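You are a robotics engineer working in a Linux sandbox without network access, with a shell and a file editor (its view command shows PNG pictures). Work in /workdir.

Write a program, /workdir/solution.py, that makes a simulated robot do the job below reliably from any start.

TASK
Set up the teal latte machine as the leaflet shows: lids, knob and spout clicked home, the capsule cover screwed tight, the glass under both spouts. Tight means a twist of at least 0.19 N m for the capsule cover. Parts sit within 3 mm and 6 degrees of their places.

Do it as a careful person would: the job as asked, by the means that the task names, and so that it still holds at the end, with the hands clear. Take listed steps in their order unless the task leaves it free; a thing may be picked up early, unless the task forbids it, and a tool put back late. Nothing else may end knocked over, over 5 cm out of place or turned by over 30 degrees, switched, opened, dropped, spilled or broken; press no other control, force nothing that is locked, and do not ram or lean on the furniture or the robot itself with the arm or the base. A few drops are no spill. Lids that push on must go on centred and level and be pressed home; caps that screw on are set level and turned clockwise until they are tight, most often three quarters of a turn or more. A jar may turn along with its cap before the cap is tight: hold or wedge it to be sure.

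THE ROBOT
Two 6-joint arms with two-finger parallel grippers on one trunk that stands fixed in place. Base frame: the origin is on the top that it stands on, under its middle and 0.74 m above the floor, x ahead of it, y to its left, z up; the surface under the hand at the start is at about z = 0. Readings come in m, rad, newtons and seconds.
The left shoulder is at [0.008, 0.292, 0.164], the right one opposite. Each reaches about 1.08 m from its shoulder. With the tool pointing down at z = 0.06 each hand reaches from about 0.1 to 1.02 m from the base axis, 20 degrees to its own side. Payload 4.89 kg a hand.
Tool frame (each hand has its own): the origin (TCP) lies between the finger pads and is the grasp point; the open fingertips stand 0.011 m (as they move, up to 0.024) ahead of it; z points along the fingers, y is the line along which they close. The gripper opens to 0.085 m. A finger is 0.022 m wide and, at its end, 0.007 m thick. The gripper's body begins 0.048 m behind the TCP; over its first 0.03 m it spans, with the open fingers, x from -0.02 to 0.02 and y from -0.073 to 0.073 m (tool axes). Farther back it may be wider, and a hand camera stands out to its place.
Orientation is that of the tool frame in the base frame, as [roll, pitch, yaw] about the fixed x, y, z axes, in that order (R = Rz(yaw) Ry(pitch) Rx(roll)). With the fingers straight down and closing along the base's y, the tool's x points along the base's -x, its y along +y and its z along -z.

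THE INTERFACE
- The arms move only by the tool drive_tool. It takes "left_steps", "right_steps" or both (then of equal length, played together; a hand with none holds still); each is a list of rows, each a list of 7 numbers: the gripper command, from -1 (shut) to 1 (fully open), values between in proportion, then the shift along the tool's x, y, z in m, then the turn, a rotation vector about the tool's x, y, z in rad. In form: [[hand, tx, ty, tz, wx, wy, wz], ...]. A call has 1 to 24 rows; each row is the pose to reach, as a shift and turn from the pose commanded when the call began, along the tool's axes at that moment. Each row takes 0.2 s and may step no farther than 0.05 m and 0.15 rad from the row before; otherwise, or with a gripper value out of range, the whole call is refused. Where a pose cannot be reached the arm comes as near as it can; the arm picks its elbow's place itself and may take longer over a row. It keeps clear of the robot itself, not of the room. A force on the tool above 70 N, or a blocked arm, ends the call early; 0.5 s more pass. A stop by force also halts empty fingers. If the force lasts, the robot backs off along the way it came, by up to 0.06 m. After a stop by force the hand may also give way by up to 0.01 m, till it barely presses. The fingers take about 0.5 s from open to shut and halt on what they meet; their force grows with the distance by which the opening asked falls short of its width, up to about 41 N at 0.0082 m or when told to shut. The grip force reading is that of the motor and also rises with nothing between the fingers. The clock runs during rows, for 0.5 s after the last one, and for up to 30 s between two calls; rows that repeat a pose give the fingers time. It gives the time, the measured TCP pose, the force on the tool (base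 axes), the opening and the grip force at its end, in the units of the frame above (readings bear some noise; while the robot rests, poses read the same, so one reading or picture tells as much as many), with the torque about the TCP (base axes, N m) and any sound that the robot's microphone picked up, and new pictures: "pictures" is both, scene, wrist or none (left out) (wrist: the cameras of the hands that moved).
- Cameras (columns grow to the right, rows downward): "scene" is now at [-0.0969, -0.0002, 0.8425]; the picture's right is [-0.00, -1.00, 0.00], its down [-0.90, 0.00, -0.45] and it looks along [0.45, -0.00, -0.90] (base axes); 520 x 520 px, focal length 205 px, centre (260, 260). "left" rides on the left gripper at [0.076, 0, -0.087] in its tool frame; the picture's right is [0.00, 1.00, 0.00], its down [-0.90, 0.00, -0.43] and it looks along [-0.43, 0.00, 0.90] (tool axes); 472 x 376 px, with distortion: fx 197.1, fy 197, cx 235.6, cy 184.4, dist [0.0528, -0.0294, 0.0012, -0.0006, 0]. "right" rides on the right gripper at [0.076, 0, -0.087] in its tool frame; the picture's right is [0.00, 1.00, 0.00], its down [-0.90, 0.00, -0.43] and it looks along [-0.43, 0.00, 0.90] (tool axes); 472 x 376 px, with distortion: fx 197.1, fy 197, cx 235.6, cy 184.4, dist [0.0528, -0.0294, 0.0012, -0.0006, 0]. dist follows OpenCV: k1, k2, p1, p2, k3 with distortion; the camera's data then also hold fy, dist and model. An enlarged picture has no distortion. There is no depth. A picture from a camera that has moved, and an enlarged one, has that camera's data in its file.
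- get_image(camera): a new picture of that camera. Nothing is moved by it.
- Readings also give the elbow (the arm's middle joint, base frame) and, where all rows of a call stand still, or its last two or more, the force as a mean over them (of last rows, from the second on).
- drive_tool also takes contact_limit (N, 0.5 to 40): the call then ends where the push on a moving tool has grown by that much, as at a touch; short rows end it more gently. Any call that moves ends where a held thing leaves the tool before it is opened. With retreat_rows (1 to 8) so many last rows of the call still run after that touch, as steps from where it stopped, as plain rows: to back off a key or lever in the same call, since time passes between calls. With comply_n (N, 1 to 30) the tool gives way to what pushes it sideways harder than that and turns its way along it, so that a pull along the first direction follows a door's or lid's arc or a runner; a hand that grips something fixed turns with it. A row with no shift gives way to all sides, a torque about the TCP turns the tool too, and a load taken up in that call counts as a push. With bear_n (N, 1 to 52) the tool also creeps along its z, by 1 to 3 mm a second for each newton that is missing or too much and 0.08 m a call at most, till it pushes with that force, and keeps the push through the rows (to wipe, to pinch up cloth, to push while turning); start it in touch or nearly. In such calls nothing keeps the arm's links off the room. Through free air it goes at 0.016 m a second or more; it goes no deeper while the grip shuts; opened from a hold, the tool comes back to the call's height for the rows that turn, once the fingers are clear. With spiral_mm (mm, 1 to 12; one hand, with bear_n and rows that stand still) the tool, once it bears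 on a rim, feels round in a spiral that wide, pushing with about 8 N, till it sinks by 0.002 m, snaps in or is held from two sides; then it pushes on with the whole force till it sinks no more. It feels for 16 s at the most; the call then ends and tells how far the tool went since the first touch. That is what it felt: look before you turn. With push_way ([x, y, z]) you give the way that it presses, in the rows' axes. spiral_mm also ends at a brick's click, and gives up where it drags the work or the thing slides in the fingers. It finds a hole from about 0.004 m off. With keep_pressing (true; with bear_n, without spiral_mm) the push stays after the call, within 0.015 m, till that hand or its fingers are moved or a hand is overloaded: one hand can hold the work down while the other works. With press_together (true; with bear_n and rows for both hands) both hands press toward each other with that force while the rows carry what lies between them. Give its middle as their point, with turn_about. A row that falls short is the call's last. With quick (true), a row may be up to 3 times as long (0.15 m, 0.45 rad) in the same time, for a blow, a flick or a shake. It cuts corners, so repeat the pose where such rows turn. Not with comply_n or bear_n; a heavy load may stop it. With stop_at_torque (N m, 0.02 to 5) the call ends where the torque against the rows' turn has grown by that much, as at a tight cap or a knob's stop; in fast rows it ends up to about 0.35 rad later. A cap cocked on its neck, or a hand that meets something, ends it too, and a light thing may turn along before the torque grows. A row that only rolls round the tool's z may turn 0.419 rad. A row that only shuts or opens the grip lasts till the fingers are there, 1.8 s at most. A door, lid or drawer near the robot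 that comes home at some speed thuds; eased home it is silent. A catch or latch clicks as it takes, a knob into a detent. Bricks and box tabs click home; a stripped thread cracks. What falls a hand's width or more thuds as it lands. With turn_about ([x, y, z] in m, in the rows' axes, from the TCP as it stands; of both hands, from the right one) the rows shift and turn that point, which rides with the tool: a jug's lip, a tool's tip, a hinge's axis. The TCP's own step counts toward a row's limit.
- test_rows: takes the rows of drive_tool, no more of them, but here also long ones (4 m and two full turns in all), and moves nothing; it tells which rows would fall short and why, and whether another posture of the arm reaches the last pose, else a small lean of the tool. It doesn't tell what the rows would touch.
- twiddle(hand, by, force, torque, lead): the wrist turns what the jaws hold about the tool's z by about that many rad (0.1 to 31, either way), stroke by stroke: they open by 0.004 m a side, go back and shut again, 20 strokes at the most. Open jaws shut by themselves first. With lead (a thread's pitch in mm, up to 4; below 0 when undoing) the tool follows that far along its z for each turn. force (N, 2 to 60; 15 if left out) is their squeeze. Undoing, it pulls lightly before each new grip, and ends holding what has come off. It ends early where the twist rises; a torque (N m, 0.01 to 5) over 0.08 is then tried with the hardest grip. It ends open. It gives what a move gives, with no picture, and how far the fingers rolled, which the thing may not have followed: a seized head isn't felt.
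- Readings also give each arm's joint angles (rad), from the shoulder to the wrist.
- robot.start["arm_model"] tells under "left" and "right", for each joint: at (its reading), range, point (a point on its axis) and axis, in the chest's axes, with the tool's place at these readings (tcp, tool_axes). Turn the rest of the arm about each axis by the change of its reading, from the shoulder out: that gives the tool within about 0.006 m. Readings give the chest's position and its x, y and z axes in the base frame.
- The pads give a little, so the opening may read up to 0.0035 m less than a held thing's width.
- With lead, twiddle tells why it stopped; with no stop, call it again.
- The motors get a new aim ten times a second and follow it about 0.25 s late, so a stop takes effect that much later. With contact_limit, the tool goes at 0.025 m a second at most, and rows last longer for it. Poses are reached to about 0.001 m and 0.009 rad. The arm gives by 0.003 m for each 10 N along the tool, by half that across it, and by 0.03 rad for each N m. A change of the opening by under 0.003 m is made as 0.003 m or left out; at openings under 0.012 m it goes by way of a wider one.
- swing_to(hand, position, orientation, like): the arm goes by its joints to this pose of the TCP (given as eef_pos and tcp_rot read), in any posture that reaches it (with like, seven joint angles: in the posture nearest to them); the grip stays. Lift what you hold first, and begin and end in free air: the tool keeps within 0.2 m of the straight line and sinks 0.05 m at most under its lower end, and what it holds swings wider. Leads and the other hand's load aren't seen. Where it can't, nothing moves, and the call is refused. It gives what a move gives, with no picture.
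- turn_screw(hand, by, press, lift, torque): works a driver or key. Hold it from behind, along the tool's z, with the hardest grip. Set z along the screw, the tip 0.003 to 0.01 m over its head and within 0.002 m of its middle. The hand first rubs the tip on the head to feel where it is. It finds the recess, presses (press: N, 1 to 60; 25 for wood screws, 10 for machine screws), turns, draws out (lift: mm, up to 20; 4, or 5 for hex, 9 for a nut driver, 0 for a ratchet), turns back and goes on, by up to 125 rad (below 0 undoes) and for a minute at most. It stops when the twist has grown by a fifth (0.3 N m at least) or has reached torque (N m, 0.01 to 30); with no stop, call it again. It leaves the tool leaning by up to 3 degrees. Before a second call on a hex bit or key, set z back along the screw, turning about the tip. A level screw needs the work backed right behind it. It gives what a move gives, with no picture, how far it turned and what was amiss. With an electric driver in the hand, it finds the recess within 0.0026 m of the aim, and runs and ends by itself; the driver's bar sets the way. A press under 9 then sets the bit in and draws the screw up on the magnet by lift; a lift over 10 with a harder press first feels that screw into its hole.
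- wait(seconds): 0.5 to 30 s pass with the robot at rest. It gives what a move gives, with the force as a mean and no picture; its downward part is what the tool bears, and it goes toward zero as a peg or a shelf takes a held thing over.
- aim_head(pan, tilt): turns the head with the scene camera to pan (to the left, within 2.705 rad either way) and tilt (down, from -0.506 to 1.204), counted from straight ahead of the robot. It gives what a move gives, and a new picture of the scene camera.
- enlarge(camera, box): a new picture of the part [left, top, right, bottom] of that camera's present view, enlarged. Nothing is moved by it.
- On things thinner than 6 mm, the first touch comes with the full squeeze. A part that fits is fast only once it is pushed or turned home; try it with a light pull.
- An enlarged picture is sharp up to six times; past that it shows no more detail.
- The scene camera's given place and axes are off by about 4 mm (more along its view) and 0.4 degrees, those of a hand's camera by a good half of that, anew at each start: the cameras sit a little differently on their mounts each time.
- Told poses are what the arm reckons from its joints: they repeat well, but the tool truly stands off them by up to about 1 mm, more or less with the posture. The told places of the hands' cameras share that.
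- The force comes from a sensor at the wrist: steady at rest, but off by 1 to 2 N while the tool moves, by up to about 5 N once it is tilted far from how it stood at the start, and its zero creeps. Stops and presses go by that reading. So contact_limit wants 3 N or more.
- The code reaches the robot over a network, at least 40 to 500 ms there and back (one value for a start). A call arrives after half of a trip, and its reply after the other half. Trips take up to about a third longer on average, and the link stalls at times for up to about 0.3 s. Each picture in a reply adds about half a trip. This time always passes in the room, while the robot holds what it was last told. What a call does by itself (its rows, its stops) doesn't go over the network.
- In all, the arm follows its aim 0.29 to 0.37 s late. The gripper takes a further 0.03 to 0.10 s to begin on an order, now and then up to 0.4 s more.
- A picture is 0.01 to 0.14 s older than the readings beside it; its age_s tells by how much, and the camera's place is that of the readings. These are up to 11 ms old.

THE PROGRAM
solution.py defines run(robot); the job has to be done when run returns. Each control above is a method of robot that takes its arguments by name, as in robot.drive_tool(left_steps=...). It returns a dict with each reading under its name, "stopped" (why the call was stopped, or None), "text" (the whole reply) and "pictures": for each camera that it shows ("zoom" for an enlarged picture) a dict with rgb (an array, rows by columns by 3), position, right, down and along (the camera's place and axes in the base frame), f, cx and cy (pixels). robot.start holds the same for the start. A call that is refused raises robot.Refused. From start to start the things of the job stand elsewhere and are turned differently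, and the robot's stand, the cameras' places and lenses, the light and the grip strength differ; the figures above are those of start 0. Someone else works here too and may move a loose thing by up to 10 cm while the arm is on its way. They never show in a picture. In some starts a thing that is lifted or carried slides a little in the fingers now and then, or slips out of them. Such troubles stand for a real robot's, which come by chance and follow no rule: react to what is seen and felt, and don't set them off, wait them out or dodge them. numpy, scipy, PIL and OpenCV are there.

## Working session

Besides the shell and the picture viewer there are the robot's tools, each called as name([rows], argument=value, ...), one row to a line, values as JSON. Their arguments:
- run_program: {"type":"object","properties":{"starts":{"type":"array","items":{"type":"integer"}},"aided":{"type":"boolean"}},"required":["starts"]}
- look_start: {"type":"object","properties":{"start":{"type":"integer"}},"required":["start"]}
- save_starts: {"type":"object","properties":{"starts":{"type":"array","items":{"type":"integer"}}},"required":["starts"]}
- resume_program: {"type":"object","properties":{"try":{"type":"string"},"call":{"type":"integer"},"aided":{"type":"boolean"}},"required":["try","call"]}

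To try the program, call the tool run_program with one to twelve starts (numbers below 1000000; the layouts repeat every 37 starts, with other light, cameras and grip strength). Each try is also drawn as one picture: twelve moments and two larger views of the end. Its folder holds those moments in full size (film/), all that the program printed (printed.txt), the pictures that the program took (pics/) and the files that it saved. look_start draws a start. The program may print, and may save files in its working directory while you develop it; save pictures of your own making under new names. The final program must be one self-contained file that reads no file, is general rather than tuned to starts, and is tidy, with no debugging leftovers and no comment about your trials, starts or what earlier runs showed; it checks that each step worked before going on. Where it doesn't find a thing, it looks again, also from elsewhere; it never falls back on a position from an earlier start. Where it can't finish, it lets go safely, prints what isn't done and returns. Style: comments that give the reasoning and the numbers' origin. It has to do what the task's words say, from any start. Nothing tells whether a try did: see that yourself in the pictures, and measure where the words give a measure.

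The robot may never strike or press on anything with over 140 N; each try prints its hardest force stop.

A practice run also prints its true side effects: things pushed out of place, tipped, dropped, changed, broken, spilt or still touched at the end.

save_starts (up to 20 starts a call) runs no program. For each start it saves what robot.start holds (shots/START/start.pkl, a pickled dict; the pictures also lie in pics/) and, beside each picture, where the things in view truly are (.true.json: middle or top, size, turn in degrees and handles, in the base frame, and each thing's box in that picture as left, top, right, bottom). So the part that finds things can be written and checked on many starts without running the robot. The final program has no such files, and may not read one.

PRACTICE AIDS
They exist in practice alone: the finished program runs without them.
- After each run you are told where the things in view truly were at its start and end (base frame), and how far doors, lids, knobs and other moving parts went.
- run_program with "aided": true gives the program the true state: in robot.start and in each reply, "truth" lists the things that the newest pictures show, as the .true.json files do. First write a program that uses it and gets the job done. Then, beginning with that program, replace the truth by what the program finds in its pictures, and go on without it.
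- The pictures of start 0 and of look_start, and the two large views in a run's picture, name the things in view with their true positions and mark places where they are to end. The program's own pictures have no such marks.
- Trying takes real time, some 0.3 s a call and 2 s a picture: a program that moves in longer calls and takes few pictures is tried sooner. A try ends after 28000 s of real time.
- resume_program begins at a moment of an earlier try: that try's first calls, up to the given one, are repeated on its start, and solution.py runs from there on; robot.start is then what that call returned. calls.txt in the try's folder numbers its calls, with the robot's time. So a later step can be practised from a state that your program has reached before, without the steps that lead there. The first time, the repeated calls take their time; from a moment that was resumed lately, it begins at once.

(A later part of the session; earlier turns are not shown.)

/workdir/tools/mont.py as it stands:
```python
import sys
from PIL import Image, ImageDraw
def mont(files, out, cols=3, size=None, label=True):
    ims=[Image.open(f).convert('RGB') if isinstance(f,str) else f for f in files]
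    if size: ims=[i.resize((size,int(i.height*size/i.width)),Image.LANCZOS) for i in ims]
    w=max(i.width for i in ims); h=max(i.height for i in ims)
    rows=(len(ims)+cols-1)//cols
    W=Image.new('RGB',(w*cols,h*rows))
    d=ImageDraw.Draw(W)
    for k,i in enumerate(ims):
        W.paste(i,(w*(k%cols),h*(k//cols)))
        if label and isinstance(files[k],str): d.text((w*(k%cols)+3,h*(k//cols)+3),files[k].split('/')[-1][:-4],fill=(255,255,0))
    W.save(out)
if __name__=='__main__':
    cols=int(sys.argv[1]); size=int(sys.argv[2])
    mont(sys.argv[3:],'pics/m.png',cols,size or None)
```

View /workdir/pics/m.png

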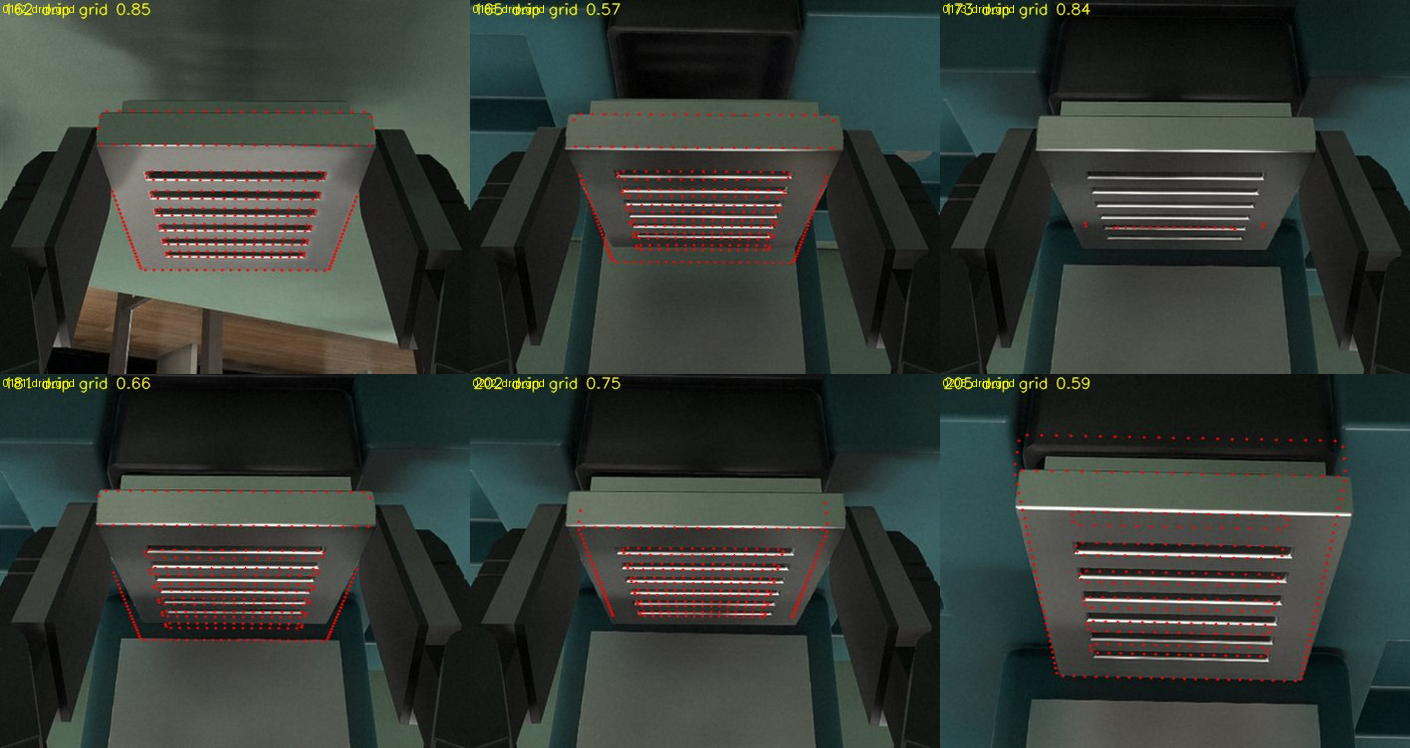

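```bash
cd /workdir; d=runs/014_start81; e=runs/014_start74; python3 tools/mont.py 4 360 $d/fits/0430* $d/fits/0437* $d/fits/0443* $e/fits/0611* $e/fits/0678* $e/fits/0685* $e/fits/0690* $e/fits/0695* 2>&1 | tail -1; ls $e/fits | awk '$0>"0600" && $0<"0760"' | tr '\n' ' '; sed -n '/== take suction/,$p' $e/trace.txt | grep -v "review.* [0-4]\.[0-9] *$" | cut -c1-250 | grep -v "^final"
```

```text
0602_froth_knob.jpg 0605_froth_knob.jpg 0608_froth_knob.jpg 0610_froth_knob.jpg 0611_suction_tube.jpg 0616_machine.jpg 0638_froth_knob.jpg 0641_froth_knob.jpg 0644_froth_knob.jpg 0646_froth_knob.jpg 0647_suction_tube.jpg 0647_suction_tube_socket.jpg 0668_froth_knob.jpg 0675_milk_spout.jpg 0678_milk_spout.jpg 0683_milk_spout.jpg 0685_milk_spout.jpg 0690_milk_spout.jpg 0695_milk_spout.jpg 0700_milk_spout.jpg 0701_frothing_lid.jpg 0701_frothing_lid_socket.jpg 0708_milk_spout.jpg 0713_milk_spout.jpg 0721_milk_spout.jpg 0729_milk_spout.jpg 0737_milk_spout.jpg 0743_milk_spout.jpg 0757_milk_spout.jpg #562 t=1006 == take suction tube [right cost 1.6 tilt 0 w 16]
    #566 measure suction tube met 0.82 moved [-0.01  0.44  0.28] [0.02 0.27 0.09] vs truth [ 0.02 -0.85  0.04] 0.0
    #569 measure suction tube met 0.84 moved [-0.38  0.2   0.41] [-0.1   0.1   0.16] vs truth [-0.37 -0.65  0.45] -0.0
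    #573 measure_load suction tube met 0.75 moved [0.1  0.16 0.11] [0.04 0.07 0.  ] vs truth [ 0.55 -0.77  0.08] 0.0
#573 t=1026 == put suction tube [right cost 1.6 tilt 0 w 16]
    #575 measure_load suction tube met 0.65 moved [-2.31 -1.96  2.27] [-0.15  0.64 -0.  ] vs truth [-1.96 -1.32  2.34] 0.0
    #576 measure_seat frothing lid met 0.91 moved [ 0.33 -0.01  0.24] [0.   0.02 0.25] vs truth [0.09 0.55 1.07] 0.3
    #576 measure_seat frothing lid socket met 0.94 moved [-0.03 -0.02  0.  ] [ 0.  0. -0.] vs truth [0.06 0.53 1.07] 0.3
    #580 t=1041 drive_tool right p=[ 326.2 -166.1  268.3] F=[ 0.2 -0.9  0.7] M=[0.11 0.04 0.02] w=16.0 ff=35.9 stopped in row 6 (right hand): TOUCH
    #581 measure_load suction tube met 0.57 moved [ 0.14 -0.14  0.03] [-0.05 -0.01  0.  ] vs truth [-1.75 -1.25  2.46] 0.0
    #591 t=1069 drive_tool right p=[ 326.7 -165.4  157.7] F=[-0.5 -0.6  0.5] M=[0.04 0.05 0.02] w=16.0 ff=35.8 stopped in row 7 (right hand): TOUCH
    suction tube: load - goal [0.75 1.09 1.79] F=[-0.5 -0.6  0.5]
#593 t=1073 == finish right suction tube 
    #594 check suction tube met 0.72 moved [-0.03  0.37  0.19] [-0.35  0.13  0.  ] vs truth [-0.98 -1.3   1.25] -0.0
#597 t=1073 == take froth knob [left cost 4.2 tilt 15 w 28]
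    #602 measure froth knob met 0.91 moved [0.33 1.97 0.47] [-0.02  0.    0.15] vs truth [1.12 1.23 0.4 ] 0.0
    #605 measure froth knob met 0.94 moved [0.17 0.59 0.62] [-0.03  0.01 -0.04] vs truth [1.29 1.81 1.02] 0.0
    #608 measure_load froth knob met 0.93 moved [ 0.32 -0.13  0.  ] [-0.04  0.02  0.01] vs truth [1.41 1.69 0.52] 0.0
#608 t=1100 == put froth knob [left cost 4.2 tilt 15 w 28]
    #610 measure_load froth knob met 0.94 moved [ 0.09  2.15 -0.94] [ 1.14 -0.31 -0.  ] vs truth [1.05 1.63 1.07] -0.0
#611 t=1106 == lose machine 
    #611 measure_seat suction tube met 0.11 moved [ 0.04 -0.25  0.05] [-0.    0.01 -0.  ] vs truth [-1.28 -1.94  0.87] 0.0
>>> Trouble: the suction tube does not show where it was.
#611 t=1106 == back_off
#613 t=1106 == go_and_see right machine  
    #616 identify machine -> 0.48 machine [373.78 -60.72  -0.49] lean 0 vs truth [-0.22  0.28 -0.49] -0.1
#616 t=1117 == put froth knob [left cost 4.2 tilt 15 w 28]
    #617 t=1124 drive_tool left p=[ 375.2 -112.6  341.3] F=[1.5 3.  1.7] M=[-0.25  0.12  0.03] w=27.2 ff=35.6 left hand out of reach, approached as far as the arm can: row 18 (row 18: the arm would meet the other arm; short by 0.019 m and 0.052 rad) 
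>>> Trouble: the left hand was stopped in row 19 (left hand): the force on the tool passed its limit at 73 N (the readings are from after the stop) (hand on the other arm).
#617 t=1124 == back_off
    #618 t=1126 drive_tool left p=[ 376.2 -104.4  361.8] F=[-0.4  1.1  0.2] M=[ 0.08 -0.1   0.  ] w=27.2 ff=35.7 stops so far: 1, the hardest at 73 N | stopped in row 5 (left hand): TOUCH
    #619 t=1130 drive_tool right p=[ 357.  -150.   440.2] F=[ 0.  -0.8 -0.4] M=[0.1  0.02 0.01] w=29.7 ff=0.0 stops so far: 1, the hardest at 73 N
#621 t=1130 == set_down left 
    #622 t=1142 drive_tool left p=[475.9 -97.3 198.6] F=[-0.2 -0.9  0.2] M=[ 0.16 -0.05 -0.02] w=28.0 ff=36.6 stops so far: 1, the hardest at 73 N | stopped in row 9 (left hand): TOUCH
>>> Trouble: the left hand was stopped in row 9 (left hand): the force on the tool changed by as much as was asked.
#622 t=1142 == back_off
    #623 t=1146 drive_tool left p=[476.  -97.1 268.8] F=[-0.8 -0.2 -0.6] M=[ 0.02 -0.06  0.03] w=28.0 ff=36.7 stops so far: 1, the hardest at 73 N
    #624 t=1150 drive_tool right p=[ 286.7 -149.7  442.2] F=[ 0.7 -0.5  0. ] M=[0.07 0.11 0.05] w=29.7 ff=0.0 stops so far: 1, the hardest at 73 N
#626 t=1150 == set_down left 
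    #627 t=1160 drive_tool left p=[ 456.3 -236.1  136.5] F=[-0.2  0.3 -0.1] M=[-0.02 -0.01  0.07] w=28.0 ff=36.2 stops so far: 1, the hardest at 73 N
    #628 t=1165 drive_tool left p=[ 421.7 -305.1   70.1] F=[0.4 0.7 0.3] M=[-0.14  0.1   0.07] w=28.0 ff=36.4 stops so far: 1, the hardest at 73 N
    #629 t=1169 drive_tool left p=[ 420.6 -304.8   31.4] F=[-0.2  1.1  0.6] M=[-0.12 -0.02  0.05] w=28.0 ff=36.3 stops so far: 1, the hardest at 73 N | stopped in row 16 (left hand): TOUCH
    #630 t=1170 drive_tool left p=[ 420.6 -304.8   31.3] F=[-0.2  0.9 -0.4] M=[-0.11  0.    0.07] w=40.9 ff=0.0 stops so far: 1, the hardest at 73 N
    #631 t=1173 drive_tool left p=[ 423.6 -317.9   79.3] F=[-0.2  1.  -0.5] M=[-0.13  0.01  0.05] w=40.9 ff=0.1 stops so far: 1, the hardest at 73 N
#634 t=1173 == take froth knob [right cost 2.4 tilt 0 w 28]
    #635 t=1207 drive_tool left p=[443.8 285.5 380.4] F=[-0.2  0.   0.8] M=[ 0.   -0.02  0.01] w=40.9 ff=0.0 stops so far: 1, the hardest at 73 N
    #636 t=1226 drive_tool right p=[ 419.9 -299.5   67.3] F=[ 0.9 -0.8  0. ] M=[0.1  0.14 0.01] w=29.7 ff=0.2 stops so far: 1, the hardest at 73 N
    #637 t=1228 drive_tool right p=[ 419.9 -299.5   67.3] F=[ 0.9 -0.3 -0.1] M=[0.04 0.13 0.02] w=40.3 ff=0.0 stops so far: 1, the hardest at 73 N
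    #638 measure froth knob met 0.86 moved [ 0.38 -2.58  0.2 ] [ 0.    0.   -0.08] vs truth [-0.33  0.44  0.2 ] 0.0
    #639 t=1230 drive_tool right p=[ 419.8 -302.7   68.5] F=[ 0.3 -0.6 -0.1] M=[0.08 0.03 0.01] w=40.3 ff=0.1 stops so far: 1, the hardest at 73 N
    #640 t=1232 drive_tool right p=[ 419.1 -302.7   27.8] F=[ 0.5 -0.9  1. ] M=[0.1  0.06 0.01] w=40.3 ff=0.0 stops so far: 1, the hardest at 73 N
    #641 measure froth knob met 0.86 moved [-0.34 -0.16  0.35] [0.   0.01 0.06] vs truth [-0.67  0.28  0.56] -0.0
    #642 t=1234 drive_tool right p=[ 419.2 -302.7   28. ] F=[ 0.7 -0.5  0.8] M=[0.05 0.08 0.01] w=28.0 ff=36.4 stops so far: 1, the hardest at 73 N
    #643 t=1237 drive_tool right p=[ 419.3 -302.8   67.5] F=[ 0.6 -0.9 -0.9] M=[ 0.11  0.09 -0.02] w=28.0 ff=36.1 stops so far: 1, the hardest at 73 N
    #644 measure_load froth knob met 0.88 moved [0.07 0.15 0.08] [0.01 0.01 0.  ] vs truth [-0.6   0.14  1.14] 0.0
#644 t=1237 == put froth knob [right cost 2.4 tilt 0 w 28]
    #645 t=1249 drive_tool right p=[ 324.6 -166.2  207.6] F=[ 1.2 -1.3 -0.9] M=[0.2  0.17 0.  ] w=27.7 ff=35.9 stops so far: 1, the hardest at 73 N
    #646 measure_load froth knob met 0.91 moved [ 0.06 -0.02  0.1 ] [ 0.02  0.02 -0.  ] vs truth [-0.22 -0.16  0.34] -0.0
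    #647 measure_seat suction tube met 0.63 moved [0.28 0.72 0.08] [-0.01 -0.02  0.  ] vs truth [-0.65 -0.77  0.63] -0.0
    #647 measure_seat suction tube socket met 0.62 moved [0.15 0.09 0.  ] [-0. -0. -0.] vs truth [-0.5  -0.68  0.63] 0.0
    #648 t=1253 drive_tool right p=[ 324.6 -165.7  175.7] F=[ 0.3 -0.8 -0.1] M=[0.1  0.05 0.01] w=27.7 ff=35.6 stops so far: 1, the hardest at 73 N
    #649 t=1257 drive_tool right p=[ 325.1 -165.4  160.2] F=[ 0.  -0.9  1. ] M=[0.06 0.04 0.03] w=27.7 ff=36.3 stops so far: 1, the hardest at 73 N | stopped in row 16 (right hand): TOUCH
    froth knob: load - goal [0.17 0.11 1.31] F=[ 0.  -0.9  1. ]
    #650 t=1258 drive_tool right p=[ 325.3 -165.4  160.1] F=[-1.2 -1.8  8.3] M=[0.05 0.08 0.03] w=27.7 ff=36.0 stops so far: 1, the hardest at 73 N
    #651 t=1260 drive_tool right p=[ 325.3 -165.4  160. ] F=[-1.3 -2.4 15.8] M=[0.03 0.07 0.03] w=27.7 ff=36.3 stops so far: 1, the hardest at 73 N
    #652 t=1262 drive_tool right p=[ 325.5 -165.4  159.8] F=[-2.7 -3.3 23.4] M=[-0.04  0.11  0.02] w=27.7 ff=36.1 stops so far: 1, the hardest at 73 N
    #653 t=1264 drive_tool right p=[ 325.3 -165.5  160.1] F=[ 0.1 -0.8  0.7] M=[0.05 0.05 0.02] w=27.7 ff=35.5 stops so far: 1, the hardest at 73 N
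    #654 t=1266 drive_tool right p=[ 325.3 -165.4  160.1] F=[ 0.  -0.4  0.2] M=[0.03 0.01 0.02] w=40.9 ff=0.0 stops so far: 1, the hardest at 73 N
    #655 t=1269 drive_tool right p=[ 324.8 -165.6  210. ] F=[ 0.2 -0.7 -1.2] M=[ 0.07  0.05 -0.01] w=40.9 ff=0.0 stops so far: 1, the hardest at 73 N
#655 t=1269 == finish right froth knob 
#655 t=1269 == press_with_fingertips right froth knob
    #656 t=1270 drive_tool right p=[ 324.8 -165.6  209.9] F=[ 0.3 -0.8 -1.2] M=[ 0.09  0.05 -0.01] w=0.0 ff=28.2 stops so far: 1, the hardest at 73 N
    #657 t=1272 drive_tool right p=[ 324.7 -165.5  207.8] F=[ 0.3 -0.6 -0.8] M=[0.06 0.04 0.  ] w=0.0 ff=28.6 stops so far: 1, the hardest at 73 N
    #658 t=1274 drive_tool right p=[ 325.8 -165.3  183.9] F=[ 0.3 -0.9  0.3] M=[0.11 0.04 0.02] w=0.0 ff=28.4 stops so far: 1, the hardest at 73 N
    #659 t=1276 drive_tool right p=[ 325.5 -165.5  178.1] F=[-0.6 -1.2  0.9] M=[ 0.17 -0.09  0.02] w=0.0 ff=34.3 stops so far: 1, the hardest at 73 N | stopped in row 9 (right hand): TOUCH
    #660 t=1278 drive_tool right p=[ 325.8 -165.4  177.9] F=[-1.2 -1.9  7.9] M=[0.12 0.   0.01] w=0.0 ff=34.0 stops so far: 1, the hardest at 73 N
    #661 t=1280 drive_tool right p=[ 326.  -165.4  178. ] F=[-2.4 -2.4 16. ] M=[0.02 0.07 0.01] w=0.0 ff=34.0 stops so far: 1, the hardest at 73 N
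    #662 t=1282 drive_tool right p=[ 325.9 -165.4  177.8] F=[-2.2 -3.  23.5] M=[0.   0.07 0.02] w=0.0 ff=33.9 stops so far: 1, the hardest at 73 N
    #663 t=1284 drive_tool right p=[ 326.  -165.4  177.7] F=[-3.3 -3.8 28.5] M=[0.01 0.09 0.01] w=0.0 ff=33.6 stops so far: 1, the hardest at 73 N
    #664 t=1286 drive_tool right p=[ 325.8 -165.6  176.6] F=[-4.8 -4.3 33.7] M=[-0.04  0.17  0.02] w=0.0 ff=33.4 heard: snap | stops so far: 1, the hardest at 73 N
    #665 t=1288 drive_tool right p=[ 325.5 -165.7  177. ] F=[-0.6 -0.6  0.1] M=[ 0.11 -0.04  0.03] w=0.0 ff=28.7 stops so far: 1, the hardest at 73 N
    #666 t=1290 drive_tool right p=[ 324.7 -165.1  207.4] F=[ 0.3 -0.5 -1. ] M=[ 0.05  0.05 -0.02] w=0.0 ff=28.0 stops so far: 1, the hardest at 73 N
    #667 t=1292 drive_tool right p=[ 324.7 -165.1  207.3] F=[ 0.6 -0.5 -1. ] M=[ 0.05  0.1  -0.02] w=85.0 ff=0.0 stops so far: 1, the hardest at 73 N
    #668 check froth knob met 0.84 moved [ 0.24 -0.36  0.07] [0.03 0.23 0.  ] vs truth [0.4  0.19 0.7 ] 0.0
#670 t=1292 == take milk spout [left cost 2.9 tilt 0 w 16]
    #671 t=1306 drive_tool right p=[ 443.8 -285.9  380.7] F=[ 0.4 -0.3 -0.5] M=[ 0.02  0.07 -0.01] w=85.0 ff=0.0 stops so far: 1, the hardest at 73 N
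    #672 t=1337 drive_tool left p=[ 202.1 -269.1  256.2] F=[-0.1 -0.4  1.1] M=[0.04 0.02 0.  ] w=40.9 ff=0.1 stops so far: 1, the hardest at 73 N
    #673 t=1345 drive_tool left p=[ 264.3 -305.5   99.5] F=[-0.5  0.7  0.2] M=[-0.11 -0.04  0.02] w=40.9 ff=0.0 stops so far: 1, the hardest at 73 N
    #674 t=1347 drive_tool left p=[ 264.3 -305.5   99.6] F=[-0.4  0.6  0. ] M=[-0.11 -0.03  0.02] w=28.0 ff=0.2 stops so far: 1, the hardest at 73 N
    #675 measure milk spout met 0.87 moved [ 0.44  0.75 -0.04] [ 0.13  0.05 -0.1 ] vs truth [ 1.34 -0.24 -0.6 ] 0.1
    #676 t=1349 drive_tool left p=[ 264.5 -304.6   99.8] F=[-0.1  0.3  0. ] M=[-0.06 -0.01  0.02] w=28.0 ff=0.0 stops so far: 1, the hardest at 73 N
    #677 t=1351 drive_tool left p=[ 264.3 -304.3   62.2] F=[-0.2  1.1  0.6] M=[-0.17 -0.01  0.01] w=28.0 ff=0.1 stops so far: 1, the hardest at 73 N
    #678 measure milk spout met 0.85 moved [-0.07  0.66  0.01] [-0.03  0.26 -0.38] vs truth [ 1.28  0.42 -0.59] -0.3
    #679 t=1353 drive_tool left p=[ 265.3 -304.6   62.5] F=[-0.7  0.8  1.1] M=[-0.13 -0.08  0.02] w=28.0 ff=0.2 stops so far: 1, the hardest at 73 N
    #680 t=1354 drive_tool left p=[ 264.6 -303.7   62.4] F=[-0.7  0.1  0.7] M=[-0.03 -0.07  0.02] w=28.0 ff=0.2 stops so far: 1, the hardest at 73 N
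    #681 t=1356 drive_tool left p=[ 264.6 -303.8   62.9] F=[-0.7  0.1  0.8] M=[-0.04 -0.07  0.02] w=16.0 ff=38.4 stops so far: 1, the hardest at 73 N
    #682 t=1358 drive_tool left p=[ 264.5 -304.3   99.2] F=[0.  0.5 0. ] M=[-0.08  0.02 -0.01] w=16.0 ff=37.8 stops so far: 1, the hardest at 73 N
    #683 measure_load milk spout met 0.78 moved [ 0.33 -2.08 -1.68] [-0.03  0.6   0.32] vs truth [ 0.78 -1.11 -2.56] -0.8
#683 t=1358 == put milk spout [left cost 2.9 tilt 0 w 16]
    #684 t=1370 drive_tool left p=[ 310.7 -124.5  205.5] F=[-0.5 -0.2  0.6] M=[ 0.01 -0.04  0.02] w=16.0 ff=37.9 stops so far: 1, the hardest at 73 N
    #685 measure_load milk spout met 0.44 moved [ 0.05 -3.81 -3.9 ] [ 0.    0.18 -0.03] vs truth [ 0.77 -2.59 -4.96] -4.4
>>> Trouble: the milk spout does not sit in the fingers as it was taken.
#685 t=1370 == back_off
    #686 t=1375 drive_tool left p=[ 240.7 -124.4  206.9] F=[-0.1  0.   0.3] M=[0.   0.01 0.01] w=16.0 ff=38.0 stops so far: 1, the hardest at 73 N
#688 t=1375 == put milk spout [left cost 2.9 tilt 0 w 16]
    #689 t=1380 drive_tool left p=[ 311.1 -124.8  206.4] F=[-0.4  0.2  0.3] M=[-0.07 -0.03  0.03] w=16.0 ff=38.2 stops so far: 1, the hardest at 73 N
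    #690 measure_load milk spout met 0.36 moved [ 0.13 -0.11  0.12] [ 0.    0.   -0.01] vs truth [ 0.84  0.85 -1.04] -4.9
>>> Trouble: the milk spout does not sit in the fingers as it was taken.
#690 t=1380 == back_off
    #691 t=1385 drive_tool left p=[ 240.6 -124.1  207.4] F=[-0.6  0.6  0.2] M=[-0.1  -0.07  0.03] w=16.0 ff=37.7 stops so far: 1, the hardest at 73 N
#693 t=1385 == put milk spout [left cost 2.9 tilt 0 w 16]
    #694 t=1390 drive_tool left p=[ 310.5 -125.3  205.8] F=[-0.8 -0.1  0.8] M=[-0.02 -0.08  0.  ] w=16.0 ff=37.9 stops so far: 1, the hardest at 73 N
    #695 measure_load milk spout met 0.38 moved [ 0.14 -0.12  0.14] [ 0.    0.   -0.02] vs truth [ 0.25  1.34 -0.62] -4.9
>>> Trouble: the milk spout does not sit in the fingers as it was taken.
#695 t=1390 == back_off
    #696 t=1394 drive_tool left p=[ 240.3 -125.2  207.9] F=[0.2 0.1 0.5] M=[-0.02  0.04  0.01] w=16.0 ff=37.3 stops so far: 1, the hardest at 73 N
#698 t=1394 == put milk spout [left cost 2.9 tilt 0 w 16]
    #699 t=1399 drive_tool left p=[ 310.4 -124.6  205.6] F=[-0.7  0.5  0.3] M=[-0.11 -0.06  0.02] w=16.0 ff=37.8 stops so far: 1, the hardest at 73 N
    #700 measure_load milk spout met 0.47 moved [ 0.27 -2.09 -2.09] [ 0.03  0.58 -0.12] vs truth [ 0.23 -0.54 -3.05] -5.3
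    #701 measure_seat frothing lid met 0.88 moved [1.33 2.23 0.04] [-0.01 -0.02 -0.11] vs truth [1.14 1.13 0.55] -0.2
    #701 measure_seat frothing lid socket met 0.97 moved [ 0.15 -0.07  0.  ] [-0.  0. -0.] vs truth [1.29 1.06 0.55] -0.2
    #702 t=1403 drive_tool left p=[ 311.9 -120.4  175.4] F=[-0.6  0.2  0.8] M=[-0.06 -0.07  0.02] w=16.0 ff=38.4 stops so far: 1, the hardest at 73 N
    #703 t=1404 drive_tool left p=[ 311.9 -120.4  175.5] F=[-0.3  0.   0.7] M=[-0.03 -0.04  0.03] w=16.0 ff=37.9 stops so far: 1, the hardest at 73 N
    #704 t=1406 drive_tool left p=[ 311.9 -119.5  175.4] F=[-1.   0.3  0.6] M=[-0.06 -0.14  0.01] w=16.0 ff=37.8 stops so far: 1, the hardest at 73 N
    #705 t=1407 drive_tool left p=[ 311.9 -119.7  176.2] F=[-0.4  0.4  0.3] M=[-0.07 -0.02  0.01] w=16.0 ff=38.4 stops so far: 1, the hardest at 73 N
    #706 t=1409 drive_tool left p=[ 311.8 -120.6  175. ] F=[-0.4  0.8  0.5] M=[-0.13 -0.05  0.02] w=16.0 ff=37.6 stops so far: 1, the hardest at 73 N
    #707 t=1411 drive_tool left p=[ 312.  -120.3  169.3] F=[0.2 0.1 1.2] M=[-0.06  0.03  0.04] w=16.0 ff=37.9 stops so far: 1, the hardest at 73 N | stopped in row 9 (left hand): TOUCH
    #708 measure_load milk spout met 0.50 moved [ 0.12 -0.03  0.03] [ 0.03  0.01 -0.14] vs truth [ 0.9  -0.93 -3.28] -5.6
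    #709 t=1414 drive_tool left p=[ 311.9 -120.1  175.3] F=[-0.4  0.2  0.4] M=[-0.06 -0.04  0.01] w=16.0 ff=37.8 stops so far: 1, the hardest at 73 N
    #710 t=1415 drive_tool left p=[ 312.  -119.8  176.4] F=[-0.5  0.3 -0.6] M=[-0.06 -0.06  0.01] w=16.0 ff=37.7 stops so far: 1, the hardest at 73 N
    #711 t=1417 drive_tool left p=[ 311.8 -120.2  175.1] F=[-0.7  0.8  0.3] M=[-0.13 -0.08  0.02] w=16.0 ff=37.4 stops so far: 1, the hardest at 73 N
    #712 t=1419 drive_tool left p=[ 311.9 -119.9  169.3] F=[-0.4  0.6  1.5] M=[-0.13 -0.03  0.03] w=16.0 ff=38.0 stops so far: 1, the hardest at 73 N | stopped in row 9 (left hand): TOUCH
    #713 measure_load milk spout met 0.47 moved [-0.04  0.    0.01] [ 0.    0.01 -0.01] vs truth [ 0.78 -1.53 -3.27] -5.2
    #714 t=1422 drive_tool left p=[ 312.  -120.1  175.7] F=[-1.   0.4 -0.2] M=[-0.08 -0.11  0.02] w=16.0 ff=37.5 stops so far: 1, the hardest at 73 N
    #715 t=1423 drive_tool left p=[ 313.  -120.   175.7] F=[-1.1  0.8  0.4] M=[-0.14 -0.15  0.03] w=16.0 ff=37.3 stops so far: 1, the hardest at 73 N
    #716 t=1425 drive_tool left p=[ 312.1 -120.1  175.7] F=[-0.7  0.6 -0.1] M=[-0.1  -0.1   0.02] w=16.0 ff=37.8 stops so far: 1, the hardest at 73 N
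    #717 t=1426 drive_tool left p=[ 313.1 -120.2  175.3] F=[-0.2  0.5 -0.1] M=[-0.09  0.    0.02] w=16.0 ff=37.7 stops so far: 1, the hardest at 73 N
    #718 t=1428 drive_tool left p=[ 312.1 -120.2  175.4] F=[-0.3  0.6  0.4] M=[-0.1  -0.02  0.02] w=16.0 ff=38.3 stops so far: 1, the hardest at 73 N
    #719 t=1429 drive_tool left p=[ 313.2 -120.2  175.4] F=[-0.5  1.   0.1] M=[-0.16 -0.05  0.02] w=16.0 ff=37.7 stops so far: 1, the hardest at 73 N
    #720 t=1432 drive_tool left p=[ 312.7 -119.7  169.3] F=[-0.5  0.3  1.6] M=[-0.11 -0.06  0.03] w=16.0 ff=38.3 stops so far: 1, the hardest at 73 N | stopped in row 9 (left hand): TOUCH
    #721 measure_load milk spout met 0.49 moved [ 0.   -0.   -0.01] [ 0.    0.01 -0.01] vs truth [ 0.55 -1.45 -3.67] -5.1
    #722 t=1434 drive_tool left p=[ 312.9 -119.8  175.3] F=[-0.5  0.3  0.1] M=[-0.05 -0.07  0.02] w=16.0 ff=37.7 stops so far: 1, the hardest at 73 N
    #723 t=1436 drive_tool left p=[ 311.7 -119.9  176.1] F=[-0.8  0.2  0.4] M=[-0.05 -0.1   0.  ] w=16.0 ff=37.7 stops so far: 1, the hardest at 73 N
    #724 t=1437 drive_tool left p=[ 311.7 -118.9  175.4] F=[-0.2 -0.2  0.2] M=[ 0.02 -0.01  0.01] w=16.0 ff=37.8 stops so far: 1, the hardest at 73 N
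    #725 t=1439 drive_tool left p=[ 312.9 -119.7  176. ] F=[-0.8  0.6  0.4] M=[-0.12 -0.07  0.  ] w=16.0 ff=37.2 stops so far: 1, the hardest at 73 N
    #726 t=1440 drive_tool left p=[ 311.8 -118.6  175. ] F=[-0.3  0.7  0.4] M=[-0.11 -0.02  0.02] w=16.0 ff=37.8 stops so far: 1, the hardest at 73 N
    #727 t=1442 drive_tool left p=[ 312.8 -119.5  175.9] F=[-0.2  0.5  0.3] M=[-0.08 -0.01  0.02] w=16.0 ff=38.2 stops so far: 1, the hardest at 73 N
    #728 t=1444 drive_tool left p=[ 312.2 -119.8  169.4] F=[-0.5  0.   1.1] M=[-0.06 -0.05  0.02] w=16.0 ff=37.7 stops so far: 1, the hardest at 73 N | stopped in row 10 (left hand): TOUCH
    #729 measure_load milk spout met 0.48 moved [-0.01  0.02  0.02] [0.   0.01 0.01] vs truth [ 0.95 -1.4  -3.16] -5.1
    #730 t=1447 drive_tool left p=[ 312.2 -119.7  175.5] F=[-0.8  0.3  0.4] M=[-0.04 -0.09  0.01] w=16.0 ff=37.7 stops so far: 1, the hardest at 73 N
    #731 t=1448 drive_tool left p=[ 311.2 -118.9  175.6] F=[-0.2 -0.2  0.3] M=[ 0.03 -0.03  0.01] w=16.0 ff=37.9 stops so far: 1, the hardest at 73 N
    #732 t=1450 drive_tool left p=[ 311.6 -120.   175.3] F=[-0.1  0.4  0.6] M=[-0.05  0.01  0.02] w=16.0 ff=37.8 stops so far: 1, the hardest at 73 N
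    #733 t=1451 drive_tool left p=[ 311.8 -119.1  175.5] F=[-0.2  0.4  0.2] M=[-0.05 -0.03  0.02] w=16.0 ff=38.3 stops so far: 1, the hardest at 73 N
    #734 t=1453 drive_tool left p=[ 311.5 -118.9  176.3] F=[-1.1  0.5  0.5] M=[-0.07 -0.14  0.01] w=16.0 ff=38.1 stops so far: 1, the hardest at 73 N
    #735 t=1454 drive_tool left p=[ 311.8 -119.2  175. ] F=[-0.9  0.1  0.6] M=[-0.03 -0.1   0.03] w=16.0 ff=37.7 stops so far: 1, the hardest at 73 N
    #736 t=1457 drive_tool left p=[ 311.1 -119.5  169.3] F=[-0.2  0.2  1.7] M=[-0.08 -0.02  0.03] w=16.0 ff=37.8 stops so far: 1, the hardest at 73 N | stopped in row 9 (left hand): TOUCH
    #737 measure_load milk spout met 0.50 moved [-0.01  0.02  0.01] [0.   0.01 0.02] vs truth [ 0.41 -1.18 -3.24] -6.1
    #738 t=1459 drive_tool left p=[ 311.  -119.7  175.4] F=[-0.9  0.4 -0.1] M=[-0.08 -0.11  0.02] w=16.0 ff=38.3 stops so far: 1, the hardest at 73 N
    #739 t=1461 drive_tool left p=[ 311.  -119.7  175.3] F=[-0.9  0.5  0. ] M=[-0.09 -0.12  0.02] w=16.0 ff=37.6 stops so far: 1, the hardest at 73 N
    #740 t=1462 drive_tool left p=[ 311.  -119.8  176.1] F=[-0.3  0.5  0.5] M=[-0.1  -0.02  0.01] w=16.0 ff=38.0 stops so far: 1, the hardest at 73 N
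    #741 t=1464 drive_tool left p=[ 311.2 -120.   175.5] F=[-0.6 -0.3  0.2] M=[ 0.03 -0.06  0.02] w=16.0 ff=38.1 stops so far: 1, the hardest at 73 N
    #742 t=1466 drive_tool left p=[ 310.9 -120.   169.3] F=[-0.2 -0.3  1.5] M=[-0.01  0.    0.02] w=16.0 ff=38.1 stops so far: 1, the hardest at 73 N | stopped in row 9 (left hand): TOUCH
    #743 measure_load milk spout met 0.47 moved [ 0. -0.  0.] [-0.01  0.01  0.04] vs truth [ 0.72 -0.88 -3.22] -5.5
    #744 t=1469 drive_tool left p=[ 311.2 -119.8  175.7] F=[-0.3  0.2  0.8] M=[-0.03 -0.02  0.02] w=16.0 ff=37.9 stops so far: 1, the hardest at 73 N
    #745 t=1470 drive_tool left p=[ 310.9 -121.3  175.3] F=[-0.8  0.  -0.1] M=[-0.02 -0.1   0.01] w=16.0 ff=37.7 stops so far: 1, the hardest at 73 N
    #746 t=1472 drive_tool left p=[ 312.  -121.1  175.5] F=[-0.7  0.1  0.6] M=[-0.03 -0.09  0.01] w=16.0 ff=37.7 stops so far: 1, the hardest at 73 N
    #747 t=1473 drive_tool left p=[ 311.2 -120.3  175.2] F=[-0.4  0.   0.3] M=[ 0.01 -0.06  0.  ] w=16.0 ff=37.6 stops so far: 1, the hardest at 73 N
    #748 t=1475 drive_tool left p=[ 311.2 -120.2  176.2] F=[-0.6  0.2  0.8] M=[-0.03 -0.08  0.01] w=16.0 ff=37.8 stops so far: 1, the hardest at 73 N
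    #749 t=1476 drive_tool left p=[ 312.2 -120.9  174.9] F=[-0.8  0.   0.8] M=[-0.02 -0.1   0.04] w=16.0 ff=37.9 stops so far: 1, the hardest at 73 N
    #750 t=1480 drive_tool left p=[ 311.2 -121.1  158.8] F=[-0.4  0.   1.2] M=[-0.08 -0.1   0.04] w=16.0 ff=38.0 stops so far: 1, the hardest at 73 N
    milk spout: load - goal [-0.66 -0.93 -1.77] F=[-0.4  0.   1.2]
    #751 t=1482 drive_tool left p=[ 311.6 -121.3  158.5] F=[-0.9 -0.4  7.6] M=[-0.11 -0.06  0.04] w=16.0 ff=37.4 stops so far: 1, the hardest at 73 N
    #752 t=1484 drive_tool left p=[ 311.8 -122.   158.4] F=[-1.5 -1.1 14.2] M=[-0.07 -0.01  0.04] w=16.0 ff=37.2 stops so far: 1, the hardest at 73 N
    #753 t=1485 drive_tool left p=[ 311.7 -122.5  157.3] F=[-3.  -0.6 19.1] M=[-0.06  0.    0.01] w=16.0 ff=37.2 heard: snap | stops so far: 1, the hardest at 73 N
    #754 t=1487 drive_tool left p=[ 311.5 -121.5  157.3] F=[-0.3 -1.4  3.4] M=[-0.15  0.04 -0.02] w=16.0 ff=38.5 stops so far: 1, the hardest at 73 N
    #755 t=1489 drive_tool left p=[ 311.6 -121.   156.7] F=[-0.3 -0.1  1.3] M=[ 0.   -0.03  0.05] w=29.7 ff=0.1 stops so far: 1, the hardest at 73 N
    #756 t=1492 drive_tool left p=[ 310.9 -120.   206.4] F=[-1.2  0.1  0.7] M=[-0.02 -0.15  0.01] w=29.7 ff=0.0 stops so far: 1, the hardest at 73 N
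#756 t=1492 == finish left milk spout 
    #757 check milk spout met 0.50 moved [-0.25 -0.79  0.05] [-0.08  0.3  -0.12] vs truth [0.5  1.18 0.51] -5.3
#759 t=1492 == take glass [right cost 2.8 tilt -60 w 52]
    #760 t=1515 drive_tool left p=[444.3 285.5 382. ] F=[-0.6  0.2  0.7] M=[-0.05 -0.09  0.02] w=29.7 ff=0.0 stops so far: 1, the hardest at 73 N
    #761 t=1541 drive_tool right p=[188.  134.6 116.7] F=[ 1.1 -1.3 -0.6] M=[ 0.04  0.11 -0.21] w=85.0 ff=0.0 stops so far: 1, the hardest at 73 N
    #762 t=1543 drive_tool right p=[188.1 134.6 116.7] F=[ 1.  -1.1 -0.4] M=[ 0.03  0.08 -0.19] w=64.4 ff=0.1 stops so far: 1, the hardest at 73 N
    #763 measure glass met 0.81 moved [ 0.49 -0.74  0.46] [ 0.05 -0.02 -0.38] vs truth [0.3  0.32 1.27] -0.0
    #764 t=1544 drive_tool right p=[188.9 133.6 117.8] F=[ 0.7 -0.8 -1.1] M=[-0.02  0.15 -0.14] w=64.4 ff=0.1 stops so far: 1, the hardest at 73 N
    #765 t=1548 drive_tool right p=[189.  133.5  63.4] F=[ 1.1 -0.8 -1. ] M=[-0.01  0.17 -0.15] w=64.4 ff=0.1 stops so far: 1, the hardest at 73 N
    #766 measure glass met 0.82 moved [-0.1  -0.21 -0.04] [ 0.05 -0.01  0.42] vs truth [0.2  0.11 1.23] 0.0
    #767 t=1550 drive_tool right p=[188.2 133.6  62.6] F=[ 1.3 -0.4 -0.7] M=[-0.03  0.15 -0.12] w=64.4 ff=0.1 stops so far: 1, the hardest at 73 N
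    #768 t=1551 drive_tool right p=[188.1 133.6  62.6] F=[ 1.4 -0.3 -1. ] M=[-0.05  0.17 -0.09] w=53.2 ff=41.5 stops so far: 1, the hardest at 73 N
    #769 t=1555 drive_tool right p=[188.3 133.3 117.6] F=[ 0.8 -0.4 -3. ] M=[-0.06  0.26 -0.11] w=53.2 ff=42.4 stops so far: 1, the hardest at 73 N
    #770 measure_load glass met 0.77 moved [-0.09 -0.01  0.01] [ 0.06 -0.06  0.  ] vs truth [-0.05  0.48  1.36] 0.0
#770 t=1555 == put glass [right cost 2.8 tilt -60 w 52]
    #771 t=1567 drive_tool right p=[236.  -41.3 103.1] F=[ 1.7 -0.8 -2.6] M=[-0.12 -0.04 -0.05] w=53.2 ff=42.5 stops so far: 1, the hardest at 73 N
    #772 measure_load glass met 0.70 moved [ 0.    0.06 -0.02] [-0.02 -0.03  0.01] vs truth [-0.25  0.53  1.75] 0.0
    #773 measure_seat drip grid met 0.85 moved [-1.35  0.59 -0.06] [-0.01 -0.01  0.21] vs truth [ 0.25  0.12 -0.7 ] 0.1
    #773 measure_seat drip grid socket met 0.86 moved [-0.02  0.01  0.  ] [-0.   -0.    0.01] vs truth [ 0.23  0.13 -0.7 ] 0.1
    #774 t=1571 drive_tool right p=[259.5 -43.3 102.4] F=[ 1.2 -0.7 -2.5] M=[-0.18 -0.06 -0.09] w=53.2 ff=42.4 stops so far: 1, the hardest at 73 N | stopped in row 6 (right hand): TOUCH
    glass: load - goal [-54.88   3.36   1.75] F=[ 1.2 -0.7 -2.5]
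>>> Trouble: the right hand was stopped in row 6 (right hand): the force on the tool changed by as much as was asked.
#774 t=1571 == back_off
    #775 t=1575 drive_tool right p=[259.9 -42.6 172.7] F=[ 1.1 -1.  -3.2] M=[-0.15 -0.12 -0.01] w=53.2 ff=42.2 stops so far: 1, the hardest at 73 N
#776 t=1575 == put glass [right cost 2.8 tilt -60 w 52]
    #777 t=1579 drive_tool right p=[236.  -41.7 102.6] F=[ 1.  -0.9 -2.7] M=[-0.1  -0.08  0.03] w=53.2 ff=42.2 stops so far: 1, the hardest at 73 N
    #778 measure_load glass met 0.70 moved [-1.04  1.09  0.04] [ 0.4  -1.28 -0.01] vs truth [-1.23  1.26  2.29] -0.0
    #779 measure_seat drip grid met 0.82 moved [0.02 0.39 0.06] [-0.   -0.01 -0.01] vs truth [-0.38 -0.08 -0.57] -0.1
    #779 measure_seat drip grid socket met 0.82 moved [-0.01  0.    0.  ] [-0. -0.  0.] vs truth [-0.39 -0.08 -0.57] -0.1
    #780 t=1585 drive_tool right p=[315.2 -46.7 102.9] F=[ 0.9 -0.2 -3.1] M=[-0.22 -0.13 -0.03] w=53.2 ff=41.9 stops so far: 1, the hardest at 73 N
    #781 t=1587 drive_tool right p=[316.4 -47.  102.8] F=[ 0.9 -0.1 -3.6] M=[-0.26 -0.17 -0.05] w=53.2 ff=42.4 stops so far: 1, the hardest at 73 N
    #782 t=1588 drive_tool right p=[316.4 -47.  102.8] F=[ 0.7 -0.2 -3.6] M=[-0.25 -0.18 -0.03] w=53.2 ff=42.0 stops so far: 1, the hardest at 73 N
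    #783 t=1590 drive_tool right p=[315.1 -47.  103.3] F=[ 1.   0.2 -2.6] M=[-0.19 -0.09 -0.09] w=53.2 ff=42.3 stops so far: 1, the hardest at 73 N
    #784 t=1591 drive_tool right p=[316.5 -47.3 103.3] F=[ 1.3 -0.3 -3.3] M=[-0.23 -0.14 -0.08] w=53.2 ff=41.9 stops so far: 1, the hardest at 73 N
    #785 t=1592 drive_tool right p=[315.7 -46.7 102.4] F=[ 0.8 -0.3 -1.9] M=[-0.2  -0.14 -0.03] w=53.2 ff=42.3 stops so far: 1, the hardest at 73 N | stopped in row 4 (right hand): TOUCH
    #786 measure_load glass met 0.63 moved [ 0.05 -0.08 -0.01] [0.02 0.08 0.  ] vs truth [-0.08  0.14  1.56] 0.0
    #787 t=1595 drive_tool right p=[315.9 -46.8 102.9] F=[ 1.4  0.3 -3.4] M=[-0.26 -0.14 -0.13] w=53.2 ff=42.5 stops so far: 1, the hardest at 73 N
    #788 t=1596 drive_tool right p=[316.  -46.8 102.5] F=[ 1.5 -0.2 -3.7] M=[-0.26 -0.15 -0.09] w=53.2 ff=41.8 stops so far: 1, the hardest at 73 N
    #789 t=1598 drive_tool right p=[316.  -46.8 102.5] F=[ 1.4 -0.1 -3.7] M=[-0.27 -0.16 -0.09] w=53.2 ff=42.5 stops so far: 1, the hardest at 73 N
    #790 t=1599 drive_tool right p=[316.1 -46.8 103.4] F=[ 1.2 -0.8 -3. ] M=[-0.16 -0.12 -0.03] w=53.2 ff=41.4 stops so far: 1, the hardest at 73 N
    #791 t=1601 drive_tool right p=[315.1 -46.8 102.3] F=[ 1.9 -0.1 -1.7] M=[-0.21 -0.1  -0.1 ] w=53.2 ff=41.8 stops so far: 1, the hardest at 73 N | stopped in row 4 (right hand): TOUCH
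    glass: load - goal [-1.06 -0.12  1.91] F=[ 1.9 -0.1 -1.7]
    #792 t=1602 drive_tool right p=[315.  -46.9 102.3] F=[ 1.4 -0.5 -2.1] M=[-0.18 -0.12 -0.06] w=66.9 ff=0.0 stops so far: 1, the hardest at 73 N
    #793 t=1605 drive_tool right p=[286.1 -13.9 126.3] F=[ 1.6 -0.5 -2.8] M=[-0.23 -0.17 -0.08] w=66.9 ff=0.0 stops so far: 1, the hardest at 73 N
#793 t=1605 == finish right glass 
    #794 check glass met 0.70 moved [-0.58 -0.62  1.05] [ 0.15  0.17 -0.04] vs truth [-0.   -0.6   0.48] -0.0
#794 t=1605 == wind_up
#794 t=1605 == back_off
#794 t=1605 == back_off
    #795 t=1625 drive_tool right p=[ 437.6 -274.1  369.7] F=[ 0.1  0.4 -0.9] M=[-0.1   0.04 -0.01] w=66.9 ff=0.1 stops so far: 1, the hardest at 73 N
    #796 t=1626 drive_tool right p=[ 442.2 -286.7  381.4] F=[ 0.6  0.  -0.6] M=[-0.04  0.11  0.01] w=66.9 ff=0.0 stops so far: 1, the hardest at 73 N
>>> The latte machine is set up.
```

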